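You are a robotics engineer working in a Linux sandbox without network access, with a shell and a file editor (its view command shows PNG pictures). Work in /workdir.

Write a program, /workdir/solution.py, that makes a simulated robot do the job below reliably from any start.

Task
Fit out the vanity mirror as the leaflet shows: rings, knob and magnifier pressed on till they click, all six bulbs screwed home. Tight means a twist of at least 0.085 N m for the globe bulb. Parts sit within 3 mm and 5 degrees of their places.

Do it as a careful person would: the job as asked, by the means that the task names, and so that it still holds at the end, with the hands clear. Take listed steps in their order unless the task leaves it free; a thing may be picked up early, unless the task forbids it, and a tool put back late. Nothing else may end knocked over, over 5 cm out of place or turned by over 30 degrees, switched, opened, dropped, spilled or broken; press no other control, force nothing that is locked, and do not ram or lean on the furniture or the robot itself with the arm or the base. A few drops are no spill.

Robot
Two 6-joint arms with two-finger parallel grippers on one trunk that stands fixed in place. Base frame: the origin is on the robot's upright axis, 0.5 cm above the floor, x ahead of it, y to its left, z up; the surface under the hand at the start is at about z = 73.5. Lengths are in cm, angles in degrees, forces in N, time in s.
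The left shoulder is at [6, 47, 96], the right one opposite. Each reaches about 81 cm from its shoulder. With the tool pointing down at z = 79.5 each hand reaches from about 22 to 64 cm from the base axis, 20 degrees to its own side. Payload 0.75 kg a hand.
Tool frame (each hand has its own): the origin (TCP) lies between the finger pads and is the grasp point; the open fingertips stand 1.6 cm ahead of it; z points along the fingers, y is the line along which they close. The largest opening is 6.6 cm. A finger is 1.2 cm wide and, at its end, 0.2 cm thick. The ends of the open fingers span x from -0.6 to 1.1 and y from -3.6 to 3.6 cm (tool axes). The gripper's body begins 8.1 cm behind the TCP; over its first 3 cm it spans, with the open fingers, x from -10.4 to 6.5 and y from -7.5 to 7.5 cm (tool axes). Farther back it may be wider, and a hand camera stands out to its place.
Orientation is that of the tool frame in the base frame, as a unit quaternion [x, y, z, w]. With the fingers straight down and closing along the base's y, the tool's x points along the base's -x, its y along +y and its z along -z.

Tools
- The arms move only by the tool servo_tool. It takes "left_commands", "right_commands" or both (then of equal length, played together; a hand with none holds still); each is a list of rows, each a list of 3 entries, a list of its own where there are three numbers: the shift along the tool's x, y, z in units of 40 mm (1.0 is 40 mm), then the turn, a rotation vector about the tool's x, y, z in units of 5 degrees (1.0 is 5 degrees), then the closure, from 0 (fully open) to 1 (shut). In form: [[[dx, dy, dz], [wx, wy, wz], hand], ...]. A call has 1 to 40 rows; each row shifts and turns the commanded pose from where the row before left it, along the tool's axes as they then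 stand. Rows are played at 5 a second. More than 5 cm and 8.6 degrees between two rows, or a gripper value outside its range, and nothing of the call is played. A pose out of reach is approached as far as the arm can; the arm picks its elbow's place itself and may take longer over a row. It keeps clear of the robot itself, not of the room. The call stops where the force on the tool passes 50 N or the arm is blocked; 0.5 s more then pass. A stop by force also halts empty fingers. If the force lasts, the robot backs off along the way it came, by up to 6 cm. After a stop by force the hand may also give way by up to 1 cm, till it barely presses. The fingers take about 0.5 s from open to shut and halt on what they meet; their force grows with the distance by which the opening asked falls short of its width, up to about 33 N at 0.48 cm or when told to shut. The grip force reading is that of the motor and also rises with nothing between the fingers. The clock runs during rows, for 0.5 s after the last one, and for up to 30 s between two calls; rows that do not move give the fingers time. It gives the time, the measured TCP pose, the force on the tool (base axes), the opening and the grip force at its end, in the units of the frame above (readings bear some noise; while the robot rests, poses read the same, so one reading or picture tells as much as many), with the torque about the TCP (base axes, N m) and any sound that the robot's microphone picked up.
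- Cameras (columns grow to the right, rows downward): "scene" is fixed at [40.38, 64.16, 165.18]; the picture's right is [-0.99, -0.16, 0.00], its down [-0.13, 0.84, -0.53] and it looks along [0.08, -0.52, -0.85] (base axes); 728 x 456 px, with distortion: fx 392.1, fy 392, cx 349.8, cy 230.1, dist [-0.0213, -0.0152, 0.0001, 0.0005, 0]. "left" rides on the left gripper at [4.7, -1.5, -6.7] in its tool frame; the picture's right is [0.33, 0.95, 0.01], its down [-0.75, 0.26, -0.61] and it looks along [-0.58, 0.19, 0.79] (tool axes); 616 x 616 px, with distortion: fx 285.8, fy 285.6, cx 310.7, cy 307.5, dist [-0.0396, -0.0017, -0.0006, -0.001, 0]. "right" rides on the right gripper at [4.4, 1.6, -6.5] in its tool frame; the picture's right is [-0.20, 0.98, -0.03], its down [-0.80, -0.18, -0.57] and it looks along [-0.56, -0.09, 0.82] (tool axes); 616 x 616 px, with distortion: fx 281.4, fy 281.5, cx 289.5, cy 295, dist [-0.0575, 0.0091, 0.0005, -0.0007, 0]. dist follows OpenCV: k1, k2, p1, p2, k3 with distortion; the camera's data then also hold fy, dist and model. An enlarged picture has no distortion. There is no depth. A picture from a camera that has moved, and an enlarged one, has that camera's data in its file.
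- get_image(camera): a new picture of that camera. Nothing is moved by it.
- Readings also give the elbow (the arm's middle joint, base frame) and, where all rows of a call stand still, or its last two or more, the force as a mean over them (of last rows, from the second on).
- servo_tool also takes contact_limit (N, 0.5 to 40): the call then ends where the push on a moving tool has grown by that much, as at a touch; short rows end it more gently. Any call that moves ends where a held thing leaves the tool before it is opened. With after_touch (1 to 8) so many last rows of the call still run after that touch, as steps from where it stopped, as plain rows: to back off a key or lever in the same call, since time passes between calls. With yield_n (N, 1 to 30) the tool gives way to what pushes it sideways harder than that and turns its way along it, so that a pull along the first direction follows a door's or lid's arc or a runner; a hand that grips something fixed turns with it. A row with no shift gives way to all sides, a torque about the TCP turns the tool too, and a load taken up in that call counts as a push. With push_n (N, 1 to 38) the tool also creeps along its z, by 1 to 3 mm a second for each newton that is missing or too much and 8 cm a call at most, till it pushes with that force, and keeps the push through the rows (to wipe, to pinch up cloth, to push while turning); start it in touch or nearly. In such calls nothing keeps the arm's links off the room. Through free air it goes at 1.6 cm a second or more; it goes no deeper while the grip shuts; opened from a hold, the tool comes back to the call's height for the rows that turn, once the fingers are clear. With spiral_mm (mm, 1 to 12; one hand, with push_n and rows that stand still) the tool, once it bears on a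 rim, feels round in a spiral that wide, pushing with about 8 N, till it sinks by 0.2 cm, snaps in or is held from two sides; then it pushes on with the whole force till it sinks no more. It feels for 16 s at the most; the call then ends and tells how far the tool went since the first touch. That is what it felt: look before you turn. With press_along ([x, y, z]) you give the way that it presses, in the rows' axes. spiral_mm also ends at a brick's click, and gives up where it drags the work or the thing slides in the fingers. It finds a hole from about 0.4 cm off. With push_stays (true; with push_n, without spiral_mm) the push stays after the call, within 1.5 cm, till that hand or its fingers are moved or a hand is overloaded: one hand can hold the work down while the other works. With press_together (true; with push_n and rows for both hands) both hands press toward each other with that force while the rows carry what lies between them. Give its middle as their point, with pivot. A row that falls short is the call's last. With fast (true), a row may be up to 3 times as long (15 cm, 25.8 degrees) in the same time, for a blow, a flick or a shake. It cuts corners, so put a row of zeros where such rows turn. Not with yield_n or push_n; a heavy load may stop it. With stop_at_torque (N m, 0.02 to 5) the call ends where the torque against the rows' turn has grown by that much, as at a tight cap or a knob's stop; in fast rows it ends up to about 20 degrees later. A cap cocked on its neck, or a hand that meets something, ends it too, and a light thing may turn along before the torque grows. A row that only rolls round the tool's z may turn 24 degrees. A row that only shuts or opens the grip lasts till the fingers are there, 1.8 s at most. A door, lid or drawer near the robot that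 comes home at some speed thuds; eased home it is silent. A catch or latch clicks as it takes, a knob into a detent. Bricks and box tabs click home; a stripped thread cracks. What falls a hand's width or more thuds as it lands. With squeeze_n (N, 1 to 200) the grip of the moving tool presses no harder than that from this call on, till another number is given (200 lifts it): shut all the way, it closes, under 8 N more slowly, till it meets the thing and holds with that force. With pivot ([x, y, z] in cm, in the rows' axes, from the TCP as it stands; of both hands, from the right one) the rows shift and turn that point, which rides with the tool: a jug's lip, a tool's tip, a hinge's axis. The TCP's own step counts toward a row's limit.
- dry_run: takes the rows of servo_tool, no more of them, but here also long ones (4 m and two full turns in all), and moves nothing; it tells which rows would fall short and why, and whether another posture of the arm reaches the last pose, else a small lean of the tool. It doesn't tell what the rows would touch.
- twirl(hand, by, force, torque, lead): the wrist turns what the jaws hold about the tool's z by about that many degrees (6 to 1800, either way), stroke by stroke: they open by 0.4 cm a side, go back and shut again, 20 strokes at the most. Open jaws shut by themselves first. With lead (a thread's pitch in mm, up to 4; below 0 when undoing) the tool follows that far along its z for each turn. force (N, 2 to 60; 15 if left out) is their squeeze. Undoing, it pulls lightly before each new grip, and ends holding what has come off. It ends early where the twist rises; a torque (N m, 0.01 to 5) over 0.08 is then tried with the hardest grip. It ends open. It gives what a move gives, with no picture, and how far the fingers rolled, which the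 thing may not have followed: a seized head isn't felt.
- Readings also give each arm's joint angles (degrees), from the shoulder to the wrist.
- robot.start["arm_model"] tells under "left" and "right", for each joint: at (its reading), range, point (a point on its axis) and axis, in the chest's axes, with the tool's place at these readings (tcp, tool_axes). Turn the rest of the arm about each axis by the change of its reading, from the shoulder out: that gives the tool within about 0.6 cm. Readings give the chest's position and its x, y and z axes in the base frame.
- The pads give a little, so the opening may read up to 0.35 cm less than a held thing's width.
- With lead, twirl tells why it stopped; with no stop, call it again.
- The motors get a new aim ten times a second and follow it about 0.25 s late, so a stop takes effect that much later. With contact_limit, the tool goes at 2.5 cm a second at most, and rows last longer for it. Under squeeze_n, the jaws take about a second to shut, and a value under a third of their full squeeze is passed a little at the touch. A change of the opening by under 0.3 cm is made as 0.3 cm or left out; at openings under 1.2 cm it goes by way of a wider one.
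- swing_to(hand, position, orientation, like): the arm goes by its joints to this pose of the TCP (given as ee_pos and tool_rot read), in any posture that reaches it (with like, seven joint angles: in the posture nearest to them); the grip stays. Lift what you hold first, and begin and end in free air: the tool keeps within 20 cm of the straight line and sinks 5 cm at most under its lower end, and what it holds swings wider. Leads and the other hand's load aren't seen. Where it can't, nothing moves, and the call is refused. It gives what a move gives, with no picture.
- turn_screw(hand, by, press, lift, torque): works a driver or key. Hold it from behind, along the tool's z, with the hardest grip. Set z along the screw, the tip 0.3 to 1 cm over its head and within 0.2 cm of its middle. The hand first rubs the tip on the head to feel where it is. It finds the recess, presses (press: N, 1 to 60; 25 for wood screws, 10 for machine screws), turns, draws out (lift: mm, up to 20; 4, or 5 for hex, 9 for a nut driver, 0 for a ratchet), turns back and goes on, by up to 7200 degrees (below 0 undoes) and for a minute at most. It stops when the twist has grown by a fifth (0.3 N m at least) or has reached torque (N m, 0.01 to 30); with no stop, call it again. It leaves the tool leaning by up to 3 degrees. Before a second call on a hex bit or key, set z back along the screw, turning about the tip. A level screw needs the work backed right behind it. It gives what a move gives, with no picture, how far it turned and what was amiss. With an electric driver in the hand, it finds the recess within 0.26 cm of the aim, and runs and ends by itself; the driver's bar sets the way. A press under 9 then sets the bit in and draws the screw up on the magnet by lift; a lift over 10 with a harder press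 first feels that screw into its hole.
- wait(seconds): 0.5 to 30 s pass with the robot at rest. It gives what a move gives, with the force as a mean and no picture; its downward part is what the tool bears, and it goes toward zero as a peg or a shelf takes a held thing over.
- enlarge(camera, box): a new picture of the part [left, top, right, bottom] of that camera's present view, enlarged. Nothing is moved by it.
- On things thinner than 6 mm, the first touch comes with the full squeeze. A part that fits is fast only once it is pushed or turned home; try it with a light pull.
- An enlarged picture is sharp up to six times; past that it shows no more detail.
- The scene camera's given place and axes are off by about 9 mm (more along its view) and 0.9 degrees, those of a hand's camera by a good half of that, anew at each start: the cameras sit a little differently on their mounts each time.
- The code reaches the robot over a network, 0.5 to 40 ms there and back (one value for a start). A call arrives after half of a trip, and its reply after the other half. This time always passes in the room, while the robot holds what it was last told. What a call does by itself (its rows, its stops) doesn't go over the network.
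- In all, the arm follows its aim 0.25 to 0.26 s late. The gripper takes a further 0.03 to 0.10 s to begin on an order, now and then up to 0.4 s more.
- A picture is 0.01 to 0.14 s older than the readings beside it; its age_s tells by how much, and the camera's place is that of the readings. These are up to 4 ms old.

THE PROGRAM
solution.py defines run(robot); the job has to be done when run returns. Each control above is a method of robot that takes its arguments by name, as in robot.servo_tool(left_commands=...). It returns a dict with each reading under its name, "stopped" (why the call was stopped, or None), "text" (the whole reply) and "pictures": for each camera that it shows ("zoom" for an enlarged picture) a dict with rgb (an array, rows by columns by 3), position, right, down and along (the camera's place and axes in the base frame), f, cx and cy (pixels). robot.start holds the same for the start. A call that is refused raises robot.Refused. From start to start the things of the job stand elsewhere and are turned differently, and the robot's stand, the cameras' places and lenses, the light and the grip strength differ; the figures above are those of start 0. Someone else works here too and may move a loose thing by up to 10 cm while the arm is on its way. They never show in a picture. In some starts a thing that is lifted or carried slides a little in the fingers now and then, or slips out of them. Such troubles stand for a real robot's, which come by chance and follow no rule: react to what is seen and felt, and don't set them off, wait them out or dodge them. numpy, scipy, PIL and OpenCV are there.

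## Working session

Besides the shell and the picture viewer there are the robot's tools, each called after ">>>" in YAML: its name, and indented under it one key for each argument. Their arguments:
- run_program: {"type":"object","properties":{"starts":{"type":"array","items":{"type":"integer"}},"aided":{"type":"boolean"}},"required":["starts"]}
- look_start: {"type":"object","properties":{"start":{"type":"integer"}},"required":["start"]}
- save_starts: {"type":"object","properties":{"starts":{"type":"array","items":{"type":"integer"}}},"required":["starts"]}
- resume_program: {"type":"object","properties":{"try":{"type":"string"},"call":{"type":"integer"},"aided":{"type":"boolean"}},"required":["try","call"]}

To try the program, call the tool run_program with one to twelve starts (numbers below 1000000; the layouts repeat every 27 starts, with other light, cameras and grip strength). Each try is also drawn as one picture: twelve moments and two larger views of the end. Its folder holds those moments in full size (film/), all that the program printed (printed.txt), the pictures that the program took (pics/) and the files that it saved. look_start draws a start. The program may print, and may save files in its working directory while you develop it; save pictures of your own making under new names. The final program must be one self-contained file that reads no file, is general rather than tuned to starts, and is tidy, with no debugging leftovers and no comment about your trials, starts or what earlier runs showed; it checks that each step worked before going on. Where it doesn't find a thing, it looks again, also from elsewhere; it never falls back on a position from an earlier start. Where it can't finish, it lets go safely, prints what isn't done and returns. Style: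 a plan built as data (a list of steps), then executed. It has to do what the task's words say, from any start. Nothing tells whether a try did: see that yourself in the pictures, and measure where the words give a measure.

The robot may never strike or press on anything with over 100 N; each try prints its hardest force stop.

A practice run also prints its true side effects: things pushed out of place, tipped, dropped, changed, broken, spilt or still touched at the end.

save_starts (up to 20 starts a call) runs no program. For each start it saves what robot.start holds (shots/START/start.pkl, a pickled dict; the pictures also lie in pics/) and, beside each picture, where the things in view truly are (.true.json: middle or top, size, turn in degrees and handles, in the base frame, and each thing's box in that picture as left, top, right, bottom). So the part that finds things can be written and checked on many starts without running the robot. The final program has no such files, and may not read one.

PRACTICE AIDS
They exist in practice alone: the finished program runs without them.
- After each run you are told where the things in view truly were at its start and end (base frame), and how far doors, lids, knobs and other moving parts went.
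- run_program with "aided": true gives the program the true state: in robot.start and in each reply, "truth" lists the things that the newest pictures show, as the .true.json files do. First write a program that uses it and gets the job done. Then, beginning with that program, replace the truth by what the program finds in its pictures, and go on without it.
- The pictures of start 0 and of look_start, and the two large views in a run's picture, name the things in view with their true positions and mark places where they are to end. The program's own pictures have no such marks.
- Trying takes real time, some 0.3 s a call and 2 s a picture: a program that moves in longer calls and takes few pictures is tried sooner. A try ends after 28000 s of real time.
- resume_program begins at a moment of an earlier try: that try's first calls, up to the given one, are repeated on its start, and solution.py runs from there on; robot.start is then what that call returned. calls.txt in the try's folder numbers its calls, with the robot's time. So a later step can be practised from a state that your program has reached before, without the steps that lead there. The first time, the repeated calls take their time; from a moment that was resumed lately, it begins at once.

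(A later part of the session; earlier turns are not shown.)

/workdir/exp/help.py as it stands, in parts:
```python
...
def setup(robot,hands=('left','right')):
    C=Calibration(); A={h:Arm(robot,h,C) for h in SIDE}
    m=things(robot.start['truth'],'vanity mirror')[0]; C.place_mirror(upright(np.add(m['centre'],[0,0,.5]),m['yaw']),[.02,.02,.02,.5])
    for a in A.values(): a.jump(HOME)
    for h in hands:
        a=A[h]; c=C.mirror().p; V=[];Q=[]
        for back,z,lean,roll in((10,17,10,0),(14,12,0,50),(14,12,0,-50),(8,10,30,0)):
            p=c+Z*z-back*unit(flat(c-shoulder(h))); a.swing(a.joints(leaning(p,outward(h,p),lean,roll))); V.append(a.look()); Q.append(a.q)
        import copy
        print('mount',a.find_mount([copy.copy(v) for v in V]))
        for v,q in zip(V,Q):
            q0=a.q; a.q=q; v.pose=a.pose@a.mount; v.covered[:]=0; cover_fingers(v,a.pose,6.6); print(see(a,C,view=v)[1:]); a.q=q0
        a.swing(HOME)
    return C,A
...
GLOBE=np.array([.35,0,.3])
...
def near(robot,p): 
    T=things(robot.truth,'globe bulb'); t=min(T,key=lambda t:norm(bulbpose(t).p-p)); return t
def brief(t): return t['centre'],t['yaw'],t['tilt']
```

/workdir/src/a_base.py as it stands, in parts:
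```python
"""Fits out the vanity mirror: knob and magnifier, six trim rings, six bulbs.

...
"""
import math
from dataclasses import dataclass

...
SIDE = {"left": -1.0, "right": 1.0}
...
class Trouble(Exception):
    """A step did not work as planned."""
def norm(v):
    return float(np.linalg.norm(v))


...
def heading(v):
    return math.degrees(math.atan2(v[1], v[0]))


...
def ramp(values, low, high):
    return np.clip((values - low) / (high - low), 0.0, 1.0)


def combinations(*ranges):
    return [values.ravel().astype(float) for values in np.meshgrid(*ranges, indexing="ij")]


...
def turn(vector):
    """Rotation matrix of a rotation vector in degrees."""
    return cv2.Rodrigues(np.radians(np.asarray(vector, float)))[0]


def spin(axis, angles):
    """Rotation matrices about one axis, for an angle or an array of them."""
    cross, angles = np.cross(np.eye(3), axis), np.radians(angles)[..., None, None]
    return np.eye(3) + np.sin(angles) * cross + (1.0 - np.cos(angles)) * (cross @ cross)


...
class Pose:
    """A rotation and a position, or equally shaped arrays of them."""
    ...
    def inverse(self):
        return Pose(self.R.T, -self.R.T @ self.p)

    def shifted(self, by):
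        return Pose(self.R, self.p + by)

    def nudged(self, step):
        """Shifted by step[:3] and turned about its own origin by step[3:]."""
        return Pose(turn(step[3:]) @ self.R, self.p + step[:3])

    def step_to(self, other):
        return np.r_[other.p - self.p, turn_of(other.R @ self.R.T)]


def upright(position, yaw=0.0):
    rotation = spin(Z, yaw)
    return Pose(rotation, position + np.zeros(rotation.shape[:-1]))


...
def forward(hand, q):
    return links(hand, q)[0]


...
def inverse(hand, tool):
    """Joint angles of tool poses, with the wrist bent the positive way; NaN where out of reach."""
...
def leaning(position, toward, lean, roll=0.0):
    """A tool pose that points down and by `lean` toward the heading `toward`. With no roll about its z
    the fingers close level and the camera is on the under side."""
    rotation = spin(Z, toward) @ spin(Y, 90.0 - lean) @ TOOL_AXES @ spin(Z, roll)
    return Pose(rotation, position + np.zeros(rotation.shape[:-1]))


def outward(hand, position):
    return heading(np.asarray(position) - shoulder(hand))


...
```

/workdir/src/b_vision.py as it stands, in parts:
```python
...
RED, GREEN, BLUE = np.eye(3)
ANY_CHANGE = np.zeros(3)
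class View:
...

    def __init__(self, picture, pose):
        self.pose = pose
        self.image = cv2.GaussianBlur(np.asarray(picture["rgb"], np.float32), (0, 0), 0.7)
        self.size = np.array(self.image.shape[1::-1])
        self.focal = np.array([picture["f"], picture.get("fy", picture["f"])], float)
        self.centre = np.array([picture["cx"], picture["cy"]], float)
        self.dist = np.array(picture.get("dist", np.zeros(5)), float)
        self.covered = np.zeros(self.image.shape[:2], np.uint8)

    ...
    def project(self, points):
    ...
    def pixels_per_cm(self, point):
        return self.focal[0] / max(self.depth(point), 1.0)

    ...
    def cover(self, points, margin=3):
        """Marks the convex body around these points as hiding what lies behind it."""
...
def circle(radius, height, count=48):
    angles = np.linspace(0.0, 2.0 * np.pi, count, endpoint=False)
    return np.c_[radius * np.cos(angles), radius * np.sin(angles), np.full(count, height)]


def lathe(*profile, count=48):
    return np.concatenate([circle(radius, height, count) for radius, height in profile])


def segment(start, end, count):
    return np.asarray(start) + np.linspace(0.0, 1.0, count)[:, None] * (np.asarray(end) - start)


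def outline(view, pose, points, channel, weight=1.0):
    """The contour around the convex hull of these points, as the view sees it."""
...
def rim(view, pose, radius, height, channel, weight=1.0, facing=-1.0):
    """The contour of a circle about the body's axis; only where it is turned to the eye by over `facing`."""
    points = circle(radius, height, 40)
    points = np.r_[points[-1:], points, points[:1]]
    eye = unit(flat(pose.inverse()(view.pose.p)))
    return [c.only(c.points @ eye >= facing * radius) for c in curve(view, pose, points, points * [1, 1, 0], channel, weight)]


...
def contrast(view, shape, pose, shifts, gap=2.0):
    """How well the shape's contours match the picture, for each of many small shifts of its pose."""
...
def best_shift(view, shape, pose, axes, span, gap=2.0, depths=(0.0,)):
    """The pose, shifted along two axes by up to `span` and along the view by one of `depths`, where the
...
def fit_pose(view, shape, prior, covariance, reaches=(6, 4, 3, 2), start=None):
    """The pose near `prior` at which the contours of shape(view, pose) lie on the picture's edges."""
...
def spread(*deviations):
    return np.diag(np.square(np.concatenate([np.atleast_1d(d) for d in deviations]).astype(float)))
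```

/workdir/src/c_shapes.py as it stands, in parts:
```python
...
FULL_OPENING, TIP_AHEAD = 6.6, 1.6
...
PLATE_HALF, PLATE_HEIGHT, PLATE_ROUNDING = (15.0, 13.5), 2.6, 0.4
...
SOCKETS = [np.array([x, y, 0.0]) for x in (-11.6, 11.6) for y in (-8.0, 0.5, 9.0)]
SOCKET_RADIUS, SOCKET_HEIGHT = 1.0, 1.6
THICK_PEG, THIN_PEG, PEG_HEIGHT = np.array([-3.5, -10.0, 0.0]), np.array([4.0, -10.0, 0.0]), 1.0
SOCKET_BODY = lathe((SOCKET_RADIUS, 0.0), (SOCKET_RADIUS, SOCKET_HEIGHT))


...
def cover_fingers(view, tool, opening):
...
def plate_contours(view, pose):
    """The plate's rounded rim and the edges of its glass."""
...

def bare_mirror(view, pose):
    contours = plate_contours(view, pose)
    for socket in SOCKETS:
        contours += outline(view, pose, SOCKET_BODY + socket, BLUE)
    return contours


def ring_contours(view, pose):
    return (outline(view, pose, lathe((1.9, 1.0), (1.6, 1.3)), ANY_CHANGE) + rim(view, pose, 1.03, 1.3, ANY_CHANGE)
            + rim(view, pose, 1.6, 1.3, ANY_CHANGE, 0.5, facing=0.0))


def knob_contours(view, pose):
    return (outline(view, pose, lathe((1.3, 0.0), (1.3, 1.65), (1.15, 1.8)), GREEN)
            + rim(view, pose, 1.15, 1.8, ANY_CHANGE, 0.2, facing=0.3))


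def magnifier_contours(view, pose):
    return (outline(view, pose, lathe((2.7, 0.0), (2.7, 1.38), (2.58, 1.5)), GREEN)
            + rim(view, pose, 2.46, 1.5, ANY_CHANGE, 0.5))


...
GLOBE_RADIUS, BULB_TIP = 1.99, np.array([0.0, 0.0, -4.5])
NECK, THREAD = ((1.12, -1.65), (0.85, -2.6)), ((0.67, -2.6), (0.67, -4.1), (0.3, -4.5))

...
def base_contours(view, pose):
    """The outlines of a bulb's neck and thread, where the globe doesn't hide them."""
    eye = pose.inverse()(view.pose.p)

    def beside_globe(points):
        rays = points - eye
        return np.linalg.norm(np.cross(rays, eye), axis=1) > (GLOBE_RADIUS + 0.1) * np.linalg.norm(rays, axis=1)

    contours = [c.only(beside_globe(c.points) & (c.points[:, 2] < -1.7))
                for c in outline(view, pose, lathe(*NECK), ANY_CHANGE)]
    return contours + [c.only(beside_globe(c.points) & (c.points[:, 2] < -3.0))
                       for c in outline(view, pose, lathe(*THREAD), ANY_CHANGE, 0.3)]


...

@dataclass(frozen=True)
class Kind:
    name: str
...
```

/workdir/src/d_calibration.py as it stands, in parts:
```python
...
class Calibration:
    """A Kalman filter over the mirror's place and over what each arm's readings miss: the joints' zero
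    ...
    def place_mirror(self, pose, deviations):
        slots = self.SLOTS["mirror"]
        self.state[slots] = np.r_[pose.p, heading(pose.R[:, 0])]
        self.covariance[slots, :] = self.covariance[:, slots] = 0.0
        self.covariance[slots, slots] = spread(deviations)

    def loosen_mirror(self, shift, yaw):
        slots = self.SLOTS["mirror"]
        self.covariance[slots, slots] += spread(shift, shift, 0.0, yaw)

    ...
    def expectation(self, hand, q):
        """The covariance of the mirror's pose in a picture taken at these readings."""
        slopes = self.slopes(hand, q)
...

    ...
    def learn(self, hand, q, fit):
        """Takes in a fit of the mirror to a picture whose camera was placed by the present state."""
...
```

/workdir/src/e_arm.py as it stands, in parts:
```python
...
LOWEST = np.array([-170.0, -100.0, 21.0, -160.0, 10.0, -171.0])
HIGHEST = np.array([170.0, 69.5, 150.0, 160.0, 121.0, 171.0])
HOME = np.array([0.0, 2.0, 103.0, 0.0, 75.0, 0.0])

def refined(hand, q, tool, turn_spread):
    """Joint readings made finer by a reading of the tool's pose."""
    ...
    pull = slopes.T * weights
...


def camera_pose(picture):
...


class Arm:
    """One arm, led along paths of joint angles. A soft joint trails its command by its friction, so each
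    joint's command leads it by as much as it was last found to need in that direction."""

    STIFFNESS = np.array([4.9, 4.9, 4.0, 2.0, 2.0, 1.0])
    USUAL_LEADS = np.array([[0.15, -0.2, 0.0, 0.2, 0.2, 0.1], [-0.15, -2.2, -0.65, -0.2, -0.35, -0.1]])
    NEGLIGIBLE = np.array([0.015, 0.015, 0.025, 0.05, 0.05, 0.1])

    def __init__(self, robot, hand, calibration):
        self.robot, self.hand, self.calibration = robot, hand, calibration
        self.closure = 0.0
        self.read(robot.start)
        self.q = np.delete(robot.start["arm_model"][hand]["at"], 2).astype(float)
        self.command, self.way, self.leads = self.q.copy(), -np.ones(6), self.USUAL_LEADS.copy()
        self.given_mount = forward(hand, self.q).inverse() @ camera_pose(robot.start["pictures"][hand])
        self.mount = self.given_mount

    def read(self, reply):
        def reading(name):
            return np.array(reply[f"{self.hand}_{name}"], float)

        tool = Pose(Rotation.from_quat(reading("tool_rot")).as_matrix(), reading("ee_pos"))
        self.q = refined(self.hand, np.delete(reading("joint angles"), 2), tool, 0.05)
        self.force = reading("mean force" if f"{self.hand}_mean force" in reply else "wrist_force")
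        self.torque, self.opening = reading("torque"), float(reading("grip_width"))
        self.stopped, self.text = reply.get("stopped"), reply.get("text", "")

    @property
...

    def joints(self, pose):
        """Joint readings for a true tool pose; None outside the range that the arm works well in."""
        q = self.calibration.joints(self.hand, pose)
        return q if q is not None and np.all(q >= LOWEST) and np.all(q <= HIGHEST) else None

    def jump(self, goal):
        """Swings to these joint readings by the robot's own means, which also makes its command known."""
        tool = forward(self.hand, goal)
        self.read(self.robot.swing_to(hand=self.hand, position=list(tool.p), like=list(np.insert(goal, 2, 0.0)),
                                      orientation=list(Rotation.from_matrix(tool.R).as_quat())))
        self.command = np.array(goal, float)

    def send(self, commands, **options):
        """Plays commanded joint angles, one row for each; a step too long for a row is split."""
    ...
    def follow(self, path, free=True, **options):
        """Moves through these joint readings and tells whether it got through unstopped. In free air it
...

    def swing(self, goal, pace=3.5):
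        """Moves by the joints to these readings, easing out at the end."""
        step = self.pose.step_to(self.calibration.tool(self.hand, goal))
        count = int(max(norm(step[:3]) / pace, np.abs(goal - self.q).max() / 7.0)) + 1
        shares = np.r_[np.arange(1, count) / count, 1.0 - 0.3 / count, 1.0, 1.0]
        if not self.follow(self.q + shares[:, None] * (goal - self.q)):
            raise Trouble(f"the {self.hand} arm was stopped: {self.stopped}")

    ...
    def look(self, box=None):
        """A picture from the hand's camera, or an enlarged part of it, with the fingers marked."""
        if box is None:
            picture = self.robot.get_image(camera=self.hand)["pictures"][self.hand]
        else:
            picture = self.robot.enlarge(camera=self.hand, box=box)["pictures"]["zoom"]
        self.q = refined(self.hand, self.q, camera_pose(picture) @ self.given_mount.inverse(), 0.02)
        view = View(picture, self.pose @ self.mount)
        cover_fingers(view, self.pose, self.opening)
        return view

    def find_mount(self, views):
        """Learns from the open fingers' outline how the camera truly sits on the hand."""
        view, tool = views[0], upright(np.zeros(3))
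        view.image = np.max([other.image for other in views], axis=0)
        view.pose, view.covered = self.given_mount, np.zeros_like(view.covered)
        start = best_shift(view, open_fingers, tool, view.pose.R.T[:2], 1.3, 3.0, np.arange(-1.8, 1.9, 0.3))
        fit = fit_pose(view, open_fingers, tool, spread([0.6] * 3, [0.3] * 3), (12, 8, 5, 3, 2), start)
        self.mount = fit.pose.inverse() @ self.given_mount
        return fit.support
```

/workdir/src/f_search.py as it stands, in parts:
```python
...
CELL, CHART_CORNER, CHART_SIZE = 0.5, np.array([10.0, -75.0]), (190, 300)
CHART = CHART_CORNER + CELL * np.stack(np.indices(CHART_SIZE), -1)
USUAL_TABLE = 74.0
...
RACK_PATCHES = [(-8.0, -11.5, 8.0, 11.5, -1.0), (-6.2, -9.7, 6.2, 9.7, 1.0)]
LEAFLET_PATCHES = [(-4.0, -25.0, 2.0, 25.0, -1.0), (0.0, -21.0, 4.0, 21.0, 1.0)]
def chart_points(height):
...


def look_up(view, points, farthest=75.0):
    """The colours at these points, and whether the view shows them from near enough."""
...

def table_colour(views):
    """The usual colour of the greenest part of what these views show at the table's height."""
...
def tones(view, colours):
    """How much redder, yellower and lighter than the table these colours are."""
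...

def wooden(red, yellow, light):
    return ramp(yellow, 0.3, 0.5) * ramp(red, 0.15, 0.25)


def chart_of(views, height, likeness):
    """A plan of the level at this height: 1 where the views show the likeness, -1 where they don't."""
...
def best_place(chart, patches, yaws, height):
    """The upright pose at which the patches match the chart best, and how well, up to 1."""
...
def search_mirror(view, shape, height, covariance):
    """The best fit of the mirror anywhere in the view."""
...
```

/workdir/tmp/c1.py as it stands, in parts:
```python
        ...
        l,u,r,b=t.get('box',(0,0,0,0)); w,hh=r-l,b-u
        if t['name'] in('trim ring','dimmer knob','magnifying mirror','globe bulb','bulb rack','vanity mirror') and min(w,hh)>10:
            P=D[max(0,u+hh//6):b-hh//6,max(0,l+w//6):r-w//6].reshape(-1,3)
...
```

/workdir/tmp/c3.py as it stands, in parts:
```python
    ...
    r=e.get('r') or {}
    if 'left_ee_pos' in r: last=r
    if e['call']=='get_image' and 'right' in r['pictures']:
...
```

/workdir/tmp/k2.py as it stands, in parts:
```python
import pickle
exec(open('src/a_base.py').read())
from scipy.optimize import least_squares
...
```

```bash
cd /workdir && python - <<'E'
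s=open('src/c_shapes.py').read()
a=s.index('def bare_mirror'); b=s.index('def ring_contours')
s=s[:a]+s[b:]
s=s[:s.index('@dataclass(frozen=True)\nclass Kind')].rstrip()+'''


def finger_points(opening):
    """Points on the fingers' outside."""
    return np.array([[x, sign * (opening / 2.0 + y), TIP_AHEAD - back]
                     for back in (0.0, 0.8, 1.7, 2.8, 4.2, 5.8, 7.5) for sign in (-1.0, 1.0)
                     for x in (max(-0.1 - 0.34 * back, -2.5), 0.95 + 0.19 * back)
                     for y in (0.0, min(0.2 + 0.46 * back, 3.6))])


def box_points(*spans):
    """Points on the outside of a box, about 2.5 cm apart."""
    points = np.transpose(combinations(*(np.linspace(low, high, round((high - low) / 2.5) + 1) for low, high in spans)))
    return points[np.any((points == points.min(0)) | (points == points.max(0)), axis=1)]


# The gripper's rail, its bracket, its linkage, the camera and the wrist.
GRIPPER_BODY = np.concatenate([box_points((-2.8, 2.8), (-7.8, 7.8), (-9.5, -6.8)),
                               box_points((-10.7, -5.0), (-3.4, 3.4), (-12.5, -7.8)),
                               box_points((4.5, 6.8), (-6.0, 6.0), (-11.0, -7.8)),
                               box_points((3.6, 5.8), (-2.6, 2.6), (-7.8, -6.0)),
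                               np.transpose(combinations((-3.8, 0.0, 3.8), (-3.8, 0.0, 3.8), (-15.0, -19.0, -23.5)))])
'''
s=s.replace("SOCKET_BODY = lathe((SOCKET_RADIUS, 0.0), (SOCKET_RADIUS, SOCKET_HEIGHT))","SOCKET_BODY = lathe((SOCKET_RADIUS, 0.0), (SOCKET_RADIUS, SOCKET_HEIGHT))\nPLATE_TOP = np.transpose(combinations((-PLATE_HALF[0], PLATE_HALF[0]), (-PLATE_HALF[1], PLATE_HALF[1]), (0.0,)))")
s=s.replace("NECK, THREAD = ((1.12, -1.65), (0.85, -2.6)), ((0.67, -2.6), (0.67, -4.1), (0.3, -4.5))","NECK, THREAD = lathe((1.12, -1.65), (0.85, -2.6)), lathe((0.67, -2.6), (0.67, -4.1), (0.3, -4.5))\nGLOBE = lathe(*((GLOBE_RADIUS * math.cos(a), GLOBE_RADIUS * math.sin(a)) for a in np.linspace(-1.3, 1.3, 7)), count=24)")
s=s.replace("lathe(*NECK)","NECK").replace("lathe(*THREAD)","THREAD")
s=s.replace('''def ring_contours(view, pose):''','''# The frame of a ring, the knob or the magnifier lies in the middle of its under side.
RING_BODY = lathe((1.9, 0.0), (1.9, 1.0), (1.6, 1.3))
KNOB_BODY = lathe((1.3, 0.0), (1.3, 1.65), (1.15, 1.8))
MAGNIFIER_BODY = lathe((2.7, 0.0), (2.7, 1.38), (2.58, 1.5))


def ring_contours(view, pose):''')
s=s.replace('''    return (outline(view, pose, lathe((1.3, 0.0), (1.3, 1.65), (1.15, 1.8)), GREEN)
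            + rim(view, pose, 1.15, 1.8, ANY_CHANGE, 0.2, facing=0.3))''','''    return outline(view, pose, KNOB_BODY, GREEN) + rim(view, pose, 1.15, 1.8, ANY_CHANGE, 0.2, facing=0.3)''')
s=s.replace('''    return (outline(view, pose, lathe((2.7, 0.0), (2.7, 1.38), (2.58, 1.5)), GREEN)
            + rim(view, pose, 2.46, 1.5, ANY_CHANGE, 0.5))''','''    return outline(view, pose, MAGNIFIER_BODY, GREEN) + rim(view, pose, 2.46, 1.5, ANY_CHANGE, 0.5)''')
open('src/c_shapes.py','w').write(s)

s=open('src/b_vision.py').read()
s=s.replace('''    def __init__(self, picture, pose):
        self.pose = pose
''','''    def __init__(self, picture, pose=None):
        self.pose, self.table_colour = pose, None
''')
open('src/b_vision.py','w').write(s)

s=open('src/e_arm.py').read()
s=s.replace('''HOME = np.array([0.0, 2.0, 103.0, 0.0, 75.0, 0.0])''','''EASY_MARGINS = np.array([10.0, 3.0, 12.0, 30.0, 25.0, 12.0])
HOME, STRETCHED = np.array([0.0, 2.0, 103.0, 0.0, 75.0, 0.0]), np.array([0.0, 35.0, 54.0, 0.0, 91.0, 0.0])
WAIST, TWIST = np.eye(6)[[0, 5]]''')
s=s.replace('''    STIFFNESS = np.array([4.9, 4.9, 4.0, 2.0, 2.0, 1.0])
''','''    STIFFNESS = np.array([4.0, 4.5, 4.0, 2.0, 2.5, 0.3])
''')
s=s.replace('''        self.closure = 0.0
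        self.read''','''        self.closure, self.clicks, self.table_colour = 0.0, 0, None
        self.read''')
s=s.replace('''        self.stopped, self.text = reply.get("stopped"), reply.get("text", "")
''','''        self.stopped = reply.get("stopped")
        self.clicks += any(sound in str(reply.get("heard")) for sound in ("snap", "click"))
''')
a=s.index('    def joints(self, pose):'); b=s.index('    def jump')
s=s[:a]+'''    def strain(self, poses):
        """How near its limits the arm is at each of these true tool poses; infinite beyond them."""
        q = self.calibration.joints(self.hand, poses)
        room = np.minimum(q - LOWEST, HIGHEST - q)
        cost = 3.0 * np.sum(ramp(room, EASY_MARGINS, 0.0) ** 2, axis=-1) + (q[..., 3] / 110.0) ** 2
        return np.where(np.all(room >= 0.0, axis=-1), cost, np.inf)

    def joints(self, pose):
        """The joint readings for a true tool pose."""
        q = self.calibration.joints(self.hand, pose)
        if not np.all((q > LOWEST - 4.0) & (q < HIGHEST + 4.0)):
            raise Trouble(f"the {self.hand} arm cannot reach that far")
        return q

'''+s[b:]
a=s.index('    def swing(self'); b=s.index('    def find_mount')
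s=s[:a]+'''    def move(self, path):
        """Follows a path through free air."""
        if not self.follow(path):
            raise Trouble(f"the {self.hand} arm was stopped: {self.stopped}")

    def arc(self, start, goal):
        """The joint readings along the even way between two postures."""
        length = norm(forward(self.hand, goal).p - forward(self.hand, start).p)
        return list(segment(start, goal, int(max(length / 3.2, np.abs(goal - start).max() / 6.0)) + 2)[1:])

    def swing(self, goal):
        self.move(self.arc(self.q, goal) + [goal])

    def line(self, goal, pace):
        """The joint readings along the straight way to a pose, easing out at the end."""
        start = self.pose
        step = start.step_to(goal)
        count = int(max(norm(step[:3]) / pace, norm(step[3:]) / 5.0)) + 1
        shares = np.r_[np.arange(1, count) / count, 1.0 - 0.5 / count, 1.0 - 0.2 / count, 1.0, 1.0]
        return [self.joints(start.nudged(share * step)) for share in shares]

    def glide(self, goal, pace=1.5):
        self.move(self.line(goal, pace))

    def raised(self, pose, by):
        """The pose lifted by as much of this as the arm can."""
        lifts = np.linspace(0.0, by, 12)
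        return pose.shifted(Z * max([0.0] + [h for h in lifts if np.isfinite(self.strain(pose.shifted(Z * h)))]))

    def rise(self, by):
        self.glide(self.raised(self.pose, by), 2.0)

    def grip(self, opening, squeeze=200):
        self.closure = float(np.clip(1.0 - opening / FULL_OPENING, 0.0, 1.0))
        self.send([self.command] * (3 if squeeze == 200 else 6), squeeze_n=squeeze)

    def look(self, box=None):
        """A picture from the hand's camera, or an enlarged part of it."""
        if box is None:
            picture = self.robot.get_image(camera=self.hand)["pictures"][self.hand]
        else:
            picture = self.robot.enlarge(camera=self.hand, box=box)["pictures"]["zoom"]
        self.q = refined(self.hand, self.q, camera_pose(picture) @ self.given_mount.inverse(), 0.02)
        view = HandView(picture, self)
        view.place()
        return view

    def look_closely(self, view, point, radius):
        """An enlarged picture of what lies around this point of the view."""
        half = np.clip(radius * view.pixels_per_cm(point), 55.0, 250.0)
        middle = np.clip(view.project(point), half, view.size - half)
        return self.look([int(edge) for edge in np.r_[middle - half, middle + half]])

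    def find_mount(self, views):
        """Learns from the open fingers' outline how the camera truly sits on the hand."""
        view, tool = copy.copy(views[0]), upright(np.zeros(3))
        view.image = np.max([other.image for other in views], axis=0)
        view.pose, view.covered = self.given_mount, np.zeros_like(view.covered)
        start = best_shift(view, open_fingers, tool, view.pose.R.T[:2], 1.3, 3.0, np.arange(-1.8, 1.9, 0.3))
        fit = fit_pose(view, open_fingers, tool, spread([0.6] * 3, [0.3] * 3), (12, 8, 5, 3, 2), start)
        self.mount = fit.pose.inverse() @ self.given_mount
        return fit.support


class HandView(View):
    """A picture from a hand's camera, which can be placed anew when more is known of the arm."""

    def __init__(self, picture, arm):
        super().__init__(picture)
        self.arm, self.q, self.opening = arm, arm.q, arm.opening

    def place(self):
        tool = self.arm.calibration.tool(self.arm.hand, self.q)
        self.pose, self.table_colour = tool @ self.arm.mount, self.arm.table_colour
        self.covered[:] = 0
        cover_fingers(self, tool, self.opening)
'''
open('src/e_arm.py','w').write(s)
s=open('src/a_base.py').read().replace('import math\n','import copy\nimport math\n'); open('src/a_base.py','w').write(s)
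E
cat >> src/f_search.py <<'E'


# ---------------------------------------------------------------- kinds of parts

RAYS = circle(1.0, 0.0, 12)


def disc_probes(kind, places, eye):
    """Pairs of points just inside and just outside the outline of an upright round part at each place."""
    beyond = (places - eye)[:, :2] @ RAYS[:, :2].T > 0.0
    return (places[:, None] + (kind.radius - 0.45) * RAYS + Z * kind.height,
            places[:, None] + (kind.radius + 0.6) * RAYS + Z * kind.height * beyond[..., None])


def globe_probes(kind, places, eye):
    across = np.cross(places - eye, X)
    across = np.stack([across, np.cross(places - eye, across)], 1)
    rays = RAYS[:, :2] @ (across / np.linalg.norm(across, axis=-1, keepdims=True))
    return places[:, None] + (kind.radius - 0.6) * rays, places[:, None] + (kind.radius + 0.6) * rays


def black(red, yellow, light):
    return ramp(light, -0.3, -0.6) * ramp(yellow, 0.45, 0.3)


def glassy(red, yellow, light):
    return ramp(red, 0.06, 0.14) * ramp(yellow, 0.55, 0.4)


@dataclass(frozen=True, eq=False)
class Kind:
    """`lying`, `entering` and `resting` are the heights of the part's frame: over the table, and over the
    mirror as it meets its peg or socket and when it has slid on."""
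    name: str
    radius: float
    height: float
    body: np.ndarray
    contours: object
    probes: object
    likeness: object
    lying: float
    entering: float
    resting: float
    squeeze: float

    @property
    def opening(self):
        return min(2.0 * self.radius + 1.2, FULL_OPENING)


MAGNIFIER = Kind("magnifier", 2.7, 1.5, MAGNIFIER_BODY, magnifier_contours, disc_probes, glassy, 0.0, 1.0, 0.1, 200)
KNOB = Kind("knob", 1.3, 1.8, KNOB_BODY, knob_contours, disc_probes, black, 0.0, 1.0, 0.1, 200)
RING = Kind("ring", 1.9, 1.3, RING_BODY, ring_contours, disc_probes, golden, 0.0, 1.6, 0.1, 200)
BULB = Kind("bulb", GLOBE_RADIUS, 2.0, GLOBE, bulb_contours, globe_probes, whitish, 2.0, 6.1, 5.45, 14)
LYING_TILT = 78.0


def evidence_of(kind, views, support, searched):
    """For each searched cell of the chart, how much the views look as if such a part lay there."""
    places = chart_points(support + kind.lying)[searched]
    total, count = np.zeros(CHART_SIZE), np.full(CHART_SIZE, 0.15)
    for view in views:
        inner, outer = kind.probes(kind, places, view.pose.p)
        inside, shown = look_up(view, inner, 65.0)
        likeness, score = kind.likeness(*tones(view, inside)) * shown, np.zeros(len(places))
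        likely = likeness.mean(1) > 0.3
        outside, _ = look_up(view, outer[likely])
        edge = np.tanh(np.linalg.norm(inside[likely] - outside, axis=-1) / 30.0)
        score[likely] = np.sum(likeness[likely] * edge, axis=1) / shown[likely].sum(1)
        scores, weights = np.zeros(CHART_SIZE), np.zeros(CHART_SIZE)
        scores[searched] = score
        weights[searched] = ramp(shown.mean(1), 0.7, 1.0) * (35.0 / np.linalg.norm(places - view.pose.p, axis=1)) ** 2
        total += weights * 0.5 * (scores + cv2.dilate(scores, np.ones((3, 3))))
        count += weights
    return total / count


def bulb_at(position, top_heading, tilt):
    rotation = spin(Z, top_heading) @ spin(Y, tilt)
    return Pose(rotation, position + np.zeros(rotation.shape[:-1]))


def lie_of_bulb(views, position):
    """The pose of a bulb whose globe is about here, by where the nearest views show its base."""
    headings, tilts = combinations(range(0, 360, 10), (LYING_TILT, 102.0))
    axes = bulb_at(np.zeros(3), np.r_[headings, 0.0], np.r_[tilts, 0.0])
    scores, centres = np.r_[np.zeros(len(tilts)), 0.0], []
    clear = [view for view in views if look_up(view, position + circle(3.5, 0.0, 12))[1].all()]
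    for view in sorted(clear, key=lambda view: norm(view.pose.p - position))[:4]:
        start = best_shift(view, globe_contours, upright(position), [X, Y], 0.8)
        centres.append(fit_pose(view, globe_contours, start, spread(0.5, 0.5, 0.3, [0.1] * 3), (3, 2, 2)).pose.p)
        scores += [contrast(view, base_contours, axes[k].shifted(centres[-1]), np.zeros((1, 3)), 1.5)[0]
                   for k in range(len(scores))]
    return axes[scores.argmax()].shifted(np.mean(centres or [position], axis=0))
E
sed -i 's/def wooden/def golden/' src/f_search.py
cat > src/g_bench.py <<'E'


# ---------------------------------------------------------------- the bench

PLATFORM = np.transpose(combinations((-20.0, 19.5), (-62.0, 62.0), (83.5,)))
RACK_TOP = np.transpose(combinations((-6.3, 6.3), (-9.8, 9.8), (2.1,)))
# The leaflet's frame lies in the middle of its front foot; it leans back along x.
LEAFLET_LAYERS = [np.transpose(combinations((0.365 * (top - 2.0) - 0.8, 21.0), (-22.0, 22.0), (top,)))
                  for top in np.arange(2.0, 29.0, 2.0)]
SWEEP = ([HOME + WAIST * waist for waist in (0.0, 30.0, 60.0)]
         + [STRETCHED + WAIST * waist for waist in (60.0, 45.0, 30.0, 15.0, 0.0)])


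@dataclass(eq=False)
class Part:
    kind: Kind
    pose: Pose

    def solids(self):
        if self.kind is not BULB:
            return [self.pose(self.kind.body)]
        return [self.pose.p + circle(radius, height, 24) for radius, height in ((2.0, 0.9), (1.75, 1.5), (1.3, 2.0))]

    def base(self):
        return [self.pose(NECK), self.pose(THREAD)] if self.kind is BULB else []


@dataclass(eq=False)
class Step:
    """One part to be fitted: `placed` once it is on its peg or socket, `done` once it is fast."""
    kind: Kind
    seat: np.ndarray
    placed: bool = False
    done: bool = False


def cells_of(points, cell=CELL):
    return np.round((np.asarray(points)[..., :2] - CHART_CORNER) / cell).astype(np.int32)


def paint(chart, points, value, cell=CELL):
    """Fills the convex outline of these points in a chart."""
    cv2.fillConvexPoly(chart, cv2.convexHull(cells_of(points, cell)[:, ::-1].copy()), float(value))


def disc(radius):
    return cv2.getStructuringElement(cv2.MORPH_ELLIPSE, (2 * round(radius) + 1,) * 2)


class Terrain:
    """The height of everything on the table, widened by each of some margins."""

    FINE, MARGINS, PRICES = CELL / 2.0, (0.25, 0.75, 1.25, 2.0), (np.inf, 6.0, 2.0, 0.7)

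    def __init__(self, table, solids):
        heights = np.full(2 * np.array(CHART_SIZE), table, np.float32)
        for points in sorted(solids, key=lambda points: points[:, 2].max()):
            paint(heights, points, points[:, 2].max(), self.FINE)
        self.layers = np.dstack([cv2.dilate(heights, disc(margin / self.FINE)) for margin in self.MARGINS])

    def gaps(self, points):
        """How far each point is above each layer."""
        cells = np.clip(cells_of(points, self.FINE), 0, np.array(self.layers.shape[:2]) - 1)
        return points[..., 2:] - self.layers[cells[..., 0], cells[..., 1]]

    def cramp(self, tools, opening):
        """A price for how near the gripper comes to things at each tool pose; infinite if it would touch."""
        near = np.any(self.gaps(tools(finger_points(opening))) < 0.0, axis=-2)
        near |= np.any(self.gaps(tools(GRIPPER_BODY)) < self.MARGINS, axis=-2)
        return np.where(near, self.PRICES, 0.0).max(-1)

    def clears(self, points):
        return self.gaps(points)[..., -1].min() > 1.5


class Bench:
    """The two arms and what they have seen of the table."""

    def __init__(self, robot):
        self.calibration = Calibration()
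        self.arms = [Arm(robot, hand, self.calibration) for hand in SIDE]
        self.plan, self.loose = [], []
        self.rack = self.leaflet = self.on_table = None

    @property
    def mirror(self):
        return self.calibration.mirror()

    @property
    def table(self):
        return self.mirror.p[2] - PLATE_HEIGHT

    def mounted(self):
        return [Part(step.kind, self.mirror @ upright(step.seat + Z * self.height_of(step)))
                for step in self.plan if step.placed]

    @staticmethod
    def height_of(step):
        return SCREWED_HOME if step.kind is BULB and step.done else step.kind.resting

    def terrain(self, without=None):
        things = [self.mirror(SOCKET_BODY + socket) for socket in SOCKETS]
        things += [self.mirror(peg + circle(0.5, PEG_HEIGHT)) for peg in (THIN_PEG, THICK_PEG)]
        for part in self.loose + self.mounted():
            things += part.base() + (part.solids() if part is not without else [])
        things += [self.rack(RACK_TOP)] if self.rack else []
        things += [self.leaflet(layer) for layer in LEAFLET_LAYERS] if self.leaflet else []
        return Terrain(self.table, [PLATFORM, self.mirror(PLATE_TOP)] + [points + Z * 0.2 for points in things])

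    def supports(self):
        """A chart of the heights on which a part can lie."""
        heights = np.full(CHART_SIZE, self.table)
        for points in ([self.rack(RACK_TOP)] if self.rack else []) + [self.mirror(PLATE_TOP)]:
            paint(heights, points, points[0, 2])
        return heights

    # ------------------------------------------------------------ following the mirror

    def mirror_contours(self, view, pose):
        contours = plate_contours(view, pose)
        placed = [step for step in self.plan if step.placed]
        for socket in SOCKETS:
            if not any(step.seat is socket for step in placed):
                contours += outline(view, pose, SOCKET_BODY + socket, BLUE)
        for step in placed:
            if step.kind is not BULB:
                contours += outline(view, pose, step.kind.body + step.seat, BLUE)
        return contours

    def hide(self, view, held=None):
        """Places a view and marks in it what stands in front of the mirror."""
        view.place()
        for part in self.loose + self.mounted():
            if part.kind is BULB:
                view.cover(part.pose(GLOBE), 4)
                view.cover(part.pose(np.r_[NECK, THREAD]) if part in self.loose else part.pose(NECK))
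        if held is not None:
            for points in [held.pose(held.kind.body)] + held.base():
                view.cover(points, 6)

    def follow_mirror(self, view, held=None):
        """Fits the mirror to a view, searching ever more widely, and learns from it. Tells whether it was found."""
        self.hide(view, held)
        expected, shape = self.mirror, self.mirror_contours
        doubt = self.calibration.expectation(view.arm.hand, view.q)
        deviation = math.sqrt(doubt[0, 0] + doubt[1, 1])
        loose = 9.0 * doubt + spread(1.0, 1.0, 0.0, 0.0, 0.0, 4.0)
        start = best_shift(view, shape, expected, [X, Y], np.clip(3.0 * deviation, 0.3, 2.5))
        fit = fit_pose(view, shape, expected, 9.0 * doubt, (8, 6, 4, 3, 2, 2), start)
        if fit.support < 0.75:
            starts = [best_shift(view, shape, expected @ upright(np.zeros(3), yaw), [X, Y], 2.0, 3.0) for yaw in (0, -3, 3)]
            fits = [fit_pose(view, shape, expected, loose, (18, 14, 10, 8, 6, 4, 3, 2, 2), start) for start in starts]
            fit = max(fits + [fit], key=lambda other: other.support + 0.1 * (other is fit))
        if fit.support < 0.6:
            fit = search_mirror(view, shape, expected.p[2], loose)
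            fit.support *= fit.matches > 150
        if fit.support < 0.6 or fit.matches < 40:
            return False
        miss = expected.step_to(fit.pose)
        self.calibration.loosen_mirror(2.0 * max(norm(miss[:2]) - 3.0 * deviation, 0.0),
                                       2.0 * max(abs(miss[5]) - 3.0 * math.sqrt(doubt[5, 5]), 0.0))
        self.calibration.learn(view.arm.hand, view.q, fit)
        view.place()
        return True

    def faces_mirror(self, view):
        return look_up(view, self.mirror(box_points((-13.0, 13.0), (-11.0, 11.0), (0.0, 0.0))), 55.0)[1].mean() > 0.5

    # ------------------------------------------------------------ looking over the table

    def sweep(self, arm):
        views = []
        for posture in SWEEP:
            arm.swing(posture)
            views.append(arm.look())
        arm.swing(HOME)
        return views

    def get_to_know(self):
        """Finds the mirror, calibrates each arm on it and takes stock of the table."""
        views = []
        for arm in self.arms:
            arm.jump(HOME)
        for arm in self.arms:
            own = self.sweep(arm)
            if arm.find_mount(own) < 0.5:
                raise Trouble(f"the {arm.hand} camera does not show its fingers")
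            for view in own:
                view.place()
            arm.table_colour = table_colour(own)
            views += own
        self.find_mirror(views)
        for arm in self.arms:
            for back, height, lean, roll in ((14.0, 13.0, 0.0, 50.0), (14.0, 13.0, 0.0, -50.0), (8.0, 12.0, 30.0, 0.0)):
                toward = outward(arm.hand, self.mirror.p)
                pose = leaning(upright(self.mirror.p, toward)([-back, 0.0, height]), toward, lean, roll)
                if np.isfinite(arm.strain(pose)):
                    arm.swing(arm.joints(pose))
                    self.follow_mirror(arm.look())
            arm.swing(HOME)
        self.take_stock(views, dict(PARTS))

    def find_mirror(self, views):
        height, fits = USUAL_TABLE + PLATE_HEIGHT, []
        for view in views:
            view.place()
            fits.append(search_mirror(view, self.mirror_contours, height, spread([1.5] * 3, [4.0] * 3)))
        merits = [fit.matches * (fit.support > 0.7) for fit in fits]
        if max(merits) < 120:
            raise Trouble("the mirror is nowhere to be seen")
        best = fits[np.argmax(merits)].pose
        self.calibration.place_mirror(upright([*best.p[:2], height], heading(best.R[:, 0])), [3.0, 3.0, 0.8, 6.0])
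        for k in np.argsort(merits)[::-1]:
            if merits[k] >= 120:
                self.follow_mirror(views[k])

    def survey(self):
        """Looks over the whole table again, starting with both arms at home."""
        self.loose, views = [], [view for arm in self.arms for view in self.sweep(arm)]
        self.calibration.loosen_mirror(0.3, 1.0)
        for view in views:
            if self.faces_mirror(view):
                self.follow_mirror(view)
        self.take_stock(views, {kind: sum(step.kind is kind and not step.placed for step in self.plan) for kind, _ in PARTS})

    def take_stock(self, views, wanted):
        """Finds the table's outline, the leaflet, the rack and as many loose parts as are wanted."""
        for view in views:
            self.hide(view)
        self.rack, green = self.find_rack(views), chart_of(views, self.table, greenish) > 0.3
        _, labels, stats, _ = cv2.connectedComponentsWithStats(cv2.morphologyEx(np.uint8(green), cv2.MORPH_OPEN, disc(2)))
        large = 1 + np.flatnonzero(stats[1:, cv2.CC_STAT_AREA] > 600)
        self.on_table = np.zeros(CHART_SIZE, np.uint8)
        paint(self.on_table, np.r_[CHART[np.isin(labels, large)], self.mirror(PLATE_TOP)[:, :2]], 1)
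        self.leaflet = self.find_leaflet(views)
        searched = cv2.dilate(self.on_table, disc(2))
        for points in [self.mirror(seat + circle(2.0, 0.0)) for seat in SOCKETS] + [p.solids()[0] for p in self.mounted()]:
            paint(searched, points, 0)
        for view in views:
            self.hide(view)
            if self.leaflet:
                view.cover(self.leaflet(np.r_[LEAFLET_LAYERS[0] * [1, 1, 0] + X, LEAFLET_LAYERS[-1][:2]]))
        self.loose = []
        for kind, count in wanted.items():
            self.find_parts(views, kind, count, searched)

    def find_rack(self, views):
        place, match = best_place(chart_of(views, self.table + 2.1, golden), RACK_PATCHES, range(0, 180, 2), self.table)
        return place if match > 0.5 else None

    def find_leaflet(self, views):
        for view in views:
            for points in [self.mirror(np.r_[PLATE_TOP, PLATE_TOP - Z * PLATE_HEIGHT])]:
                view.cover(points, 5)
        chart = -chart_of(views, self.table, greenish) * cv2.erode(self.on_table, disc(3))
        place, match = best_place(chart, LEAFLET_PATCHES, range(-40, 41, 2), self.table)
        return place if match > 0.3 else None

    def find_parts(self, views, kind, count, searched):
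        supports = self.supports()
        evidence = evidence_of(kind, views, supports, searched > 0) if count else None
        for _ in range(count):
            cell = np.unravel_index(evidence.argmax(), CHART_SIZE)
            if evidence[cell] < 0.35:
                break
            position = np.r_[CHART[cell], supports[cell] + kind.lying]
            self.loose.append(Part(kind, lie_of_bulb(views, position) if kind is BULB else upright(position)))
            paint(evidence, position + circle(1.7 * kind.radius, 0.0), 0.0)
            paint(searched, position + circle(kind.radius + 0.8, 0.0), 0)
E
cat >> src/f_search.py <<'E'
E
sed -i 's/^LYING_TILT = 78.0/PARTS = ((MAGNIFIER, 1), (KNOB, 1), (RING, len(SOCKETS)), (BULB, len(SOCKETS)))\nLYING_TILT, SCREWED_HOME, THREAD_PITCH = 78.0, 4.58, 0.282/' src/f_search.py
cat > exp/dev.py <<'E'


import pickle, time, traceback
np.set_printoptions(precision=2,suppress=True,linewidth=200)
LOG=[]
class Spy:
    def __init__(s,robot): s.robot=robot; s.start=robot.start; s.Refused=robot.Refused; s.n=0; s.truth=robot.start.get('truth'); LOG.append(dict(call='start',r=robot.start))
    def __getattr__(s,name):
        def f(**kw):
            r=getattr(s.robot,name)(**kw); s.n+=1; s.last=r
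            if r.get('truth'): s.truth=r['truth']
            q=dict(r)
            if 'pictures' in q: q['pictures']={k:{**v,'rgb':cv2.imencode('.webp',np.asarray(v['rgb'],np.uint8),[cv2.IMWRITE_WEBP_QUALITY,101])[1]} for k,v in q['pictures'].items()}
            LOG.append(dict(call=name,n=s.n,kw=kw,r=q)); return r
        return f
def note(tag,**kw): LOG.append(dict(call='note',tag=tag,**copy.deepcopy(kw)))
def things(T,name): return [t for t in T if t['name']==name]
def run(robot):
    try: main(Spy(robot))
    except Exception: traceback.print_exc(file=__import__('sys').stdout)
    pickle.dump(LOG,open('log.pkl','wb'))
E
echo > exp/help.py
cat > exp/e12.py <<'E'
def main(robot):
    Bench.take_stock=lambda *a: None
    B=Bench(robot); B.get_to_know()
E
cat > tmp/off.py <<'E'
exec(open('/workdir/tmp/lib.py').read())
NAMES={'trim ring':RING,'dimmer knob':KNOB,'magnifying mirror':MAGNIFIER,'globe bulb':BULB}
class Replay:
    """plays a log back: pictures by order, readings from the last move before each picture"""
    class Refused(Exception): pass
    def __init__(s,run):
        s.L=[e for e in pickle.load(open(f'/workdir/runs/{run}/log.pkl','rb')) if e['call']!='note']; s.start=s.L[0]['r']; s.i=1; s.T=[]
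        for e in s.L[:60]:
            for t in e['r'].get('truth') or []:
                if not any(t['name']==u['name'] and norm(np.subtract(t['centre'],u['centre']))<.5 for u in s.T): s.T.append(t)
    def nextpic(s):
        return next(k for k in range(s.i,len(s.L)) if s.L[k]['call'] in('get_image','enlarge'))
    def move(s,**kw):
        try: k=s.nextpic()
        except StopIteration: k=len(s.L)
        return next(e['r'] for e in s.L[k-1::-1] if 'left_ee_pos' in e['r'])
    servo_tool=swing_to=move
    def get_image(s,**kw):
        k=s.nextpic(); s.i=k+1; return unpack(s.L[k]['r'])
    enlarge=get_image
def unpack(r): return {**r,'pictures':{n:{**v,'rgb':cv2.imdecode(v['rgb'],1) if v['rgb'].ndim<3 else v['rgb']} for n,v in r['pictures'].items()}}
def bulbpose(t):
    R=turn(Z*(t['yaw']-90))@turn(Y*t['tilt']); return Pose(R,np.array(t['centre'])+1.25*R[:,2])
def truepose(t):
    k=NAMES[t['name']]; return bulbpose(t) if k is BULB else upright(np.array(t['centre'])-Z*k.height/2)
E
./build.sh e12 && python - <<'E'
exec(open('/workdir/tmp/lib.py').read()); print(GRIPPER_BODY.shape,finger_points(5).shape)
E
```

```text
1275 solution.py
(139, 3) (56, 3)
```

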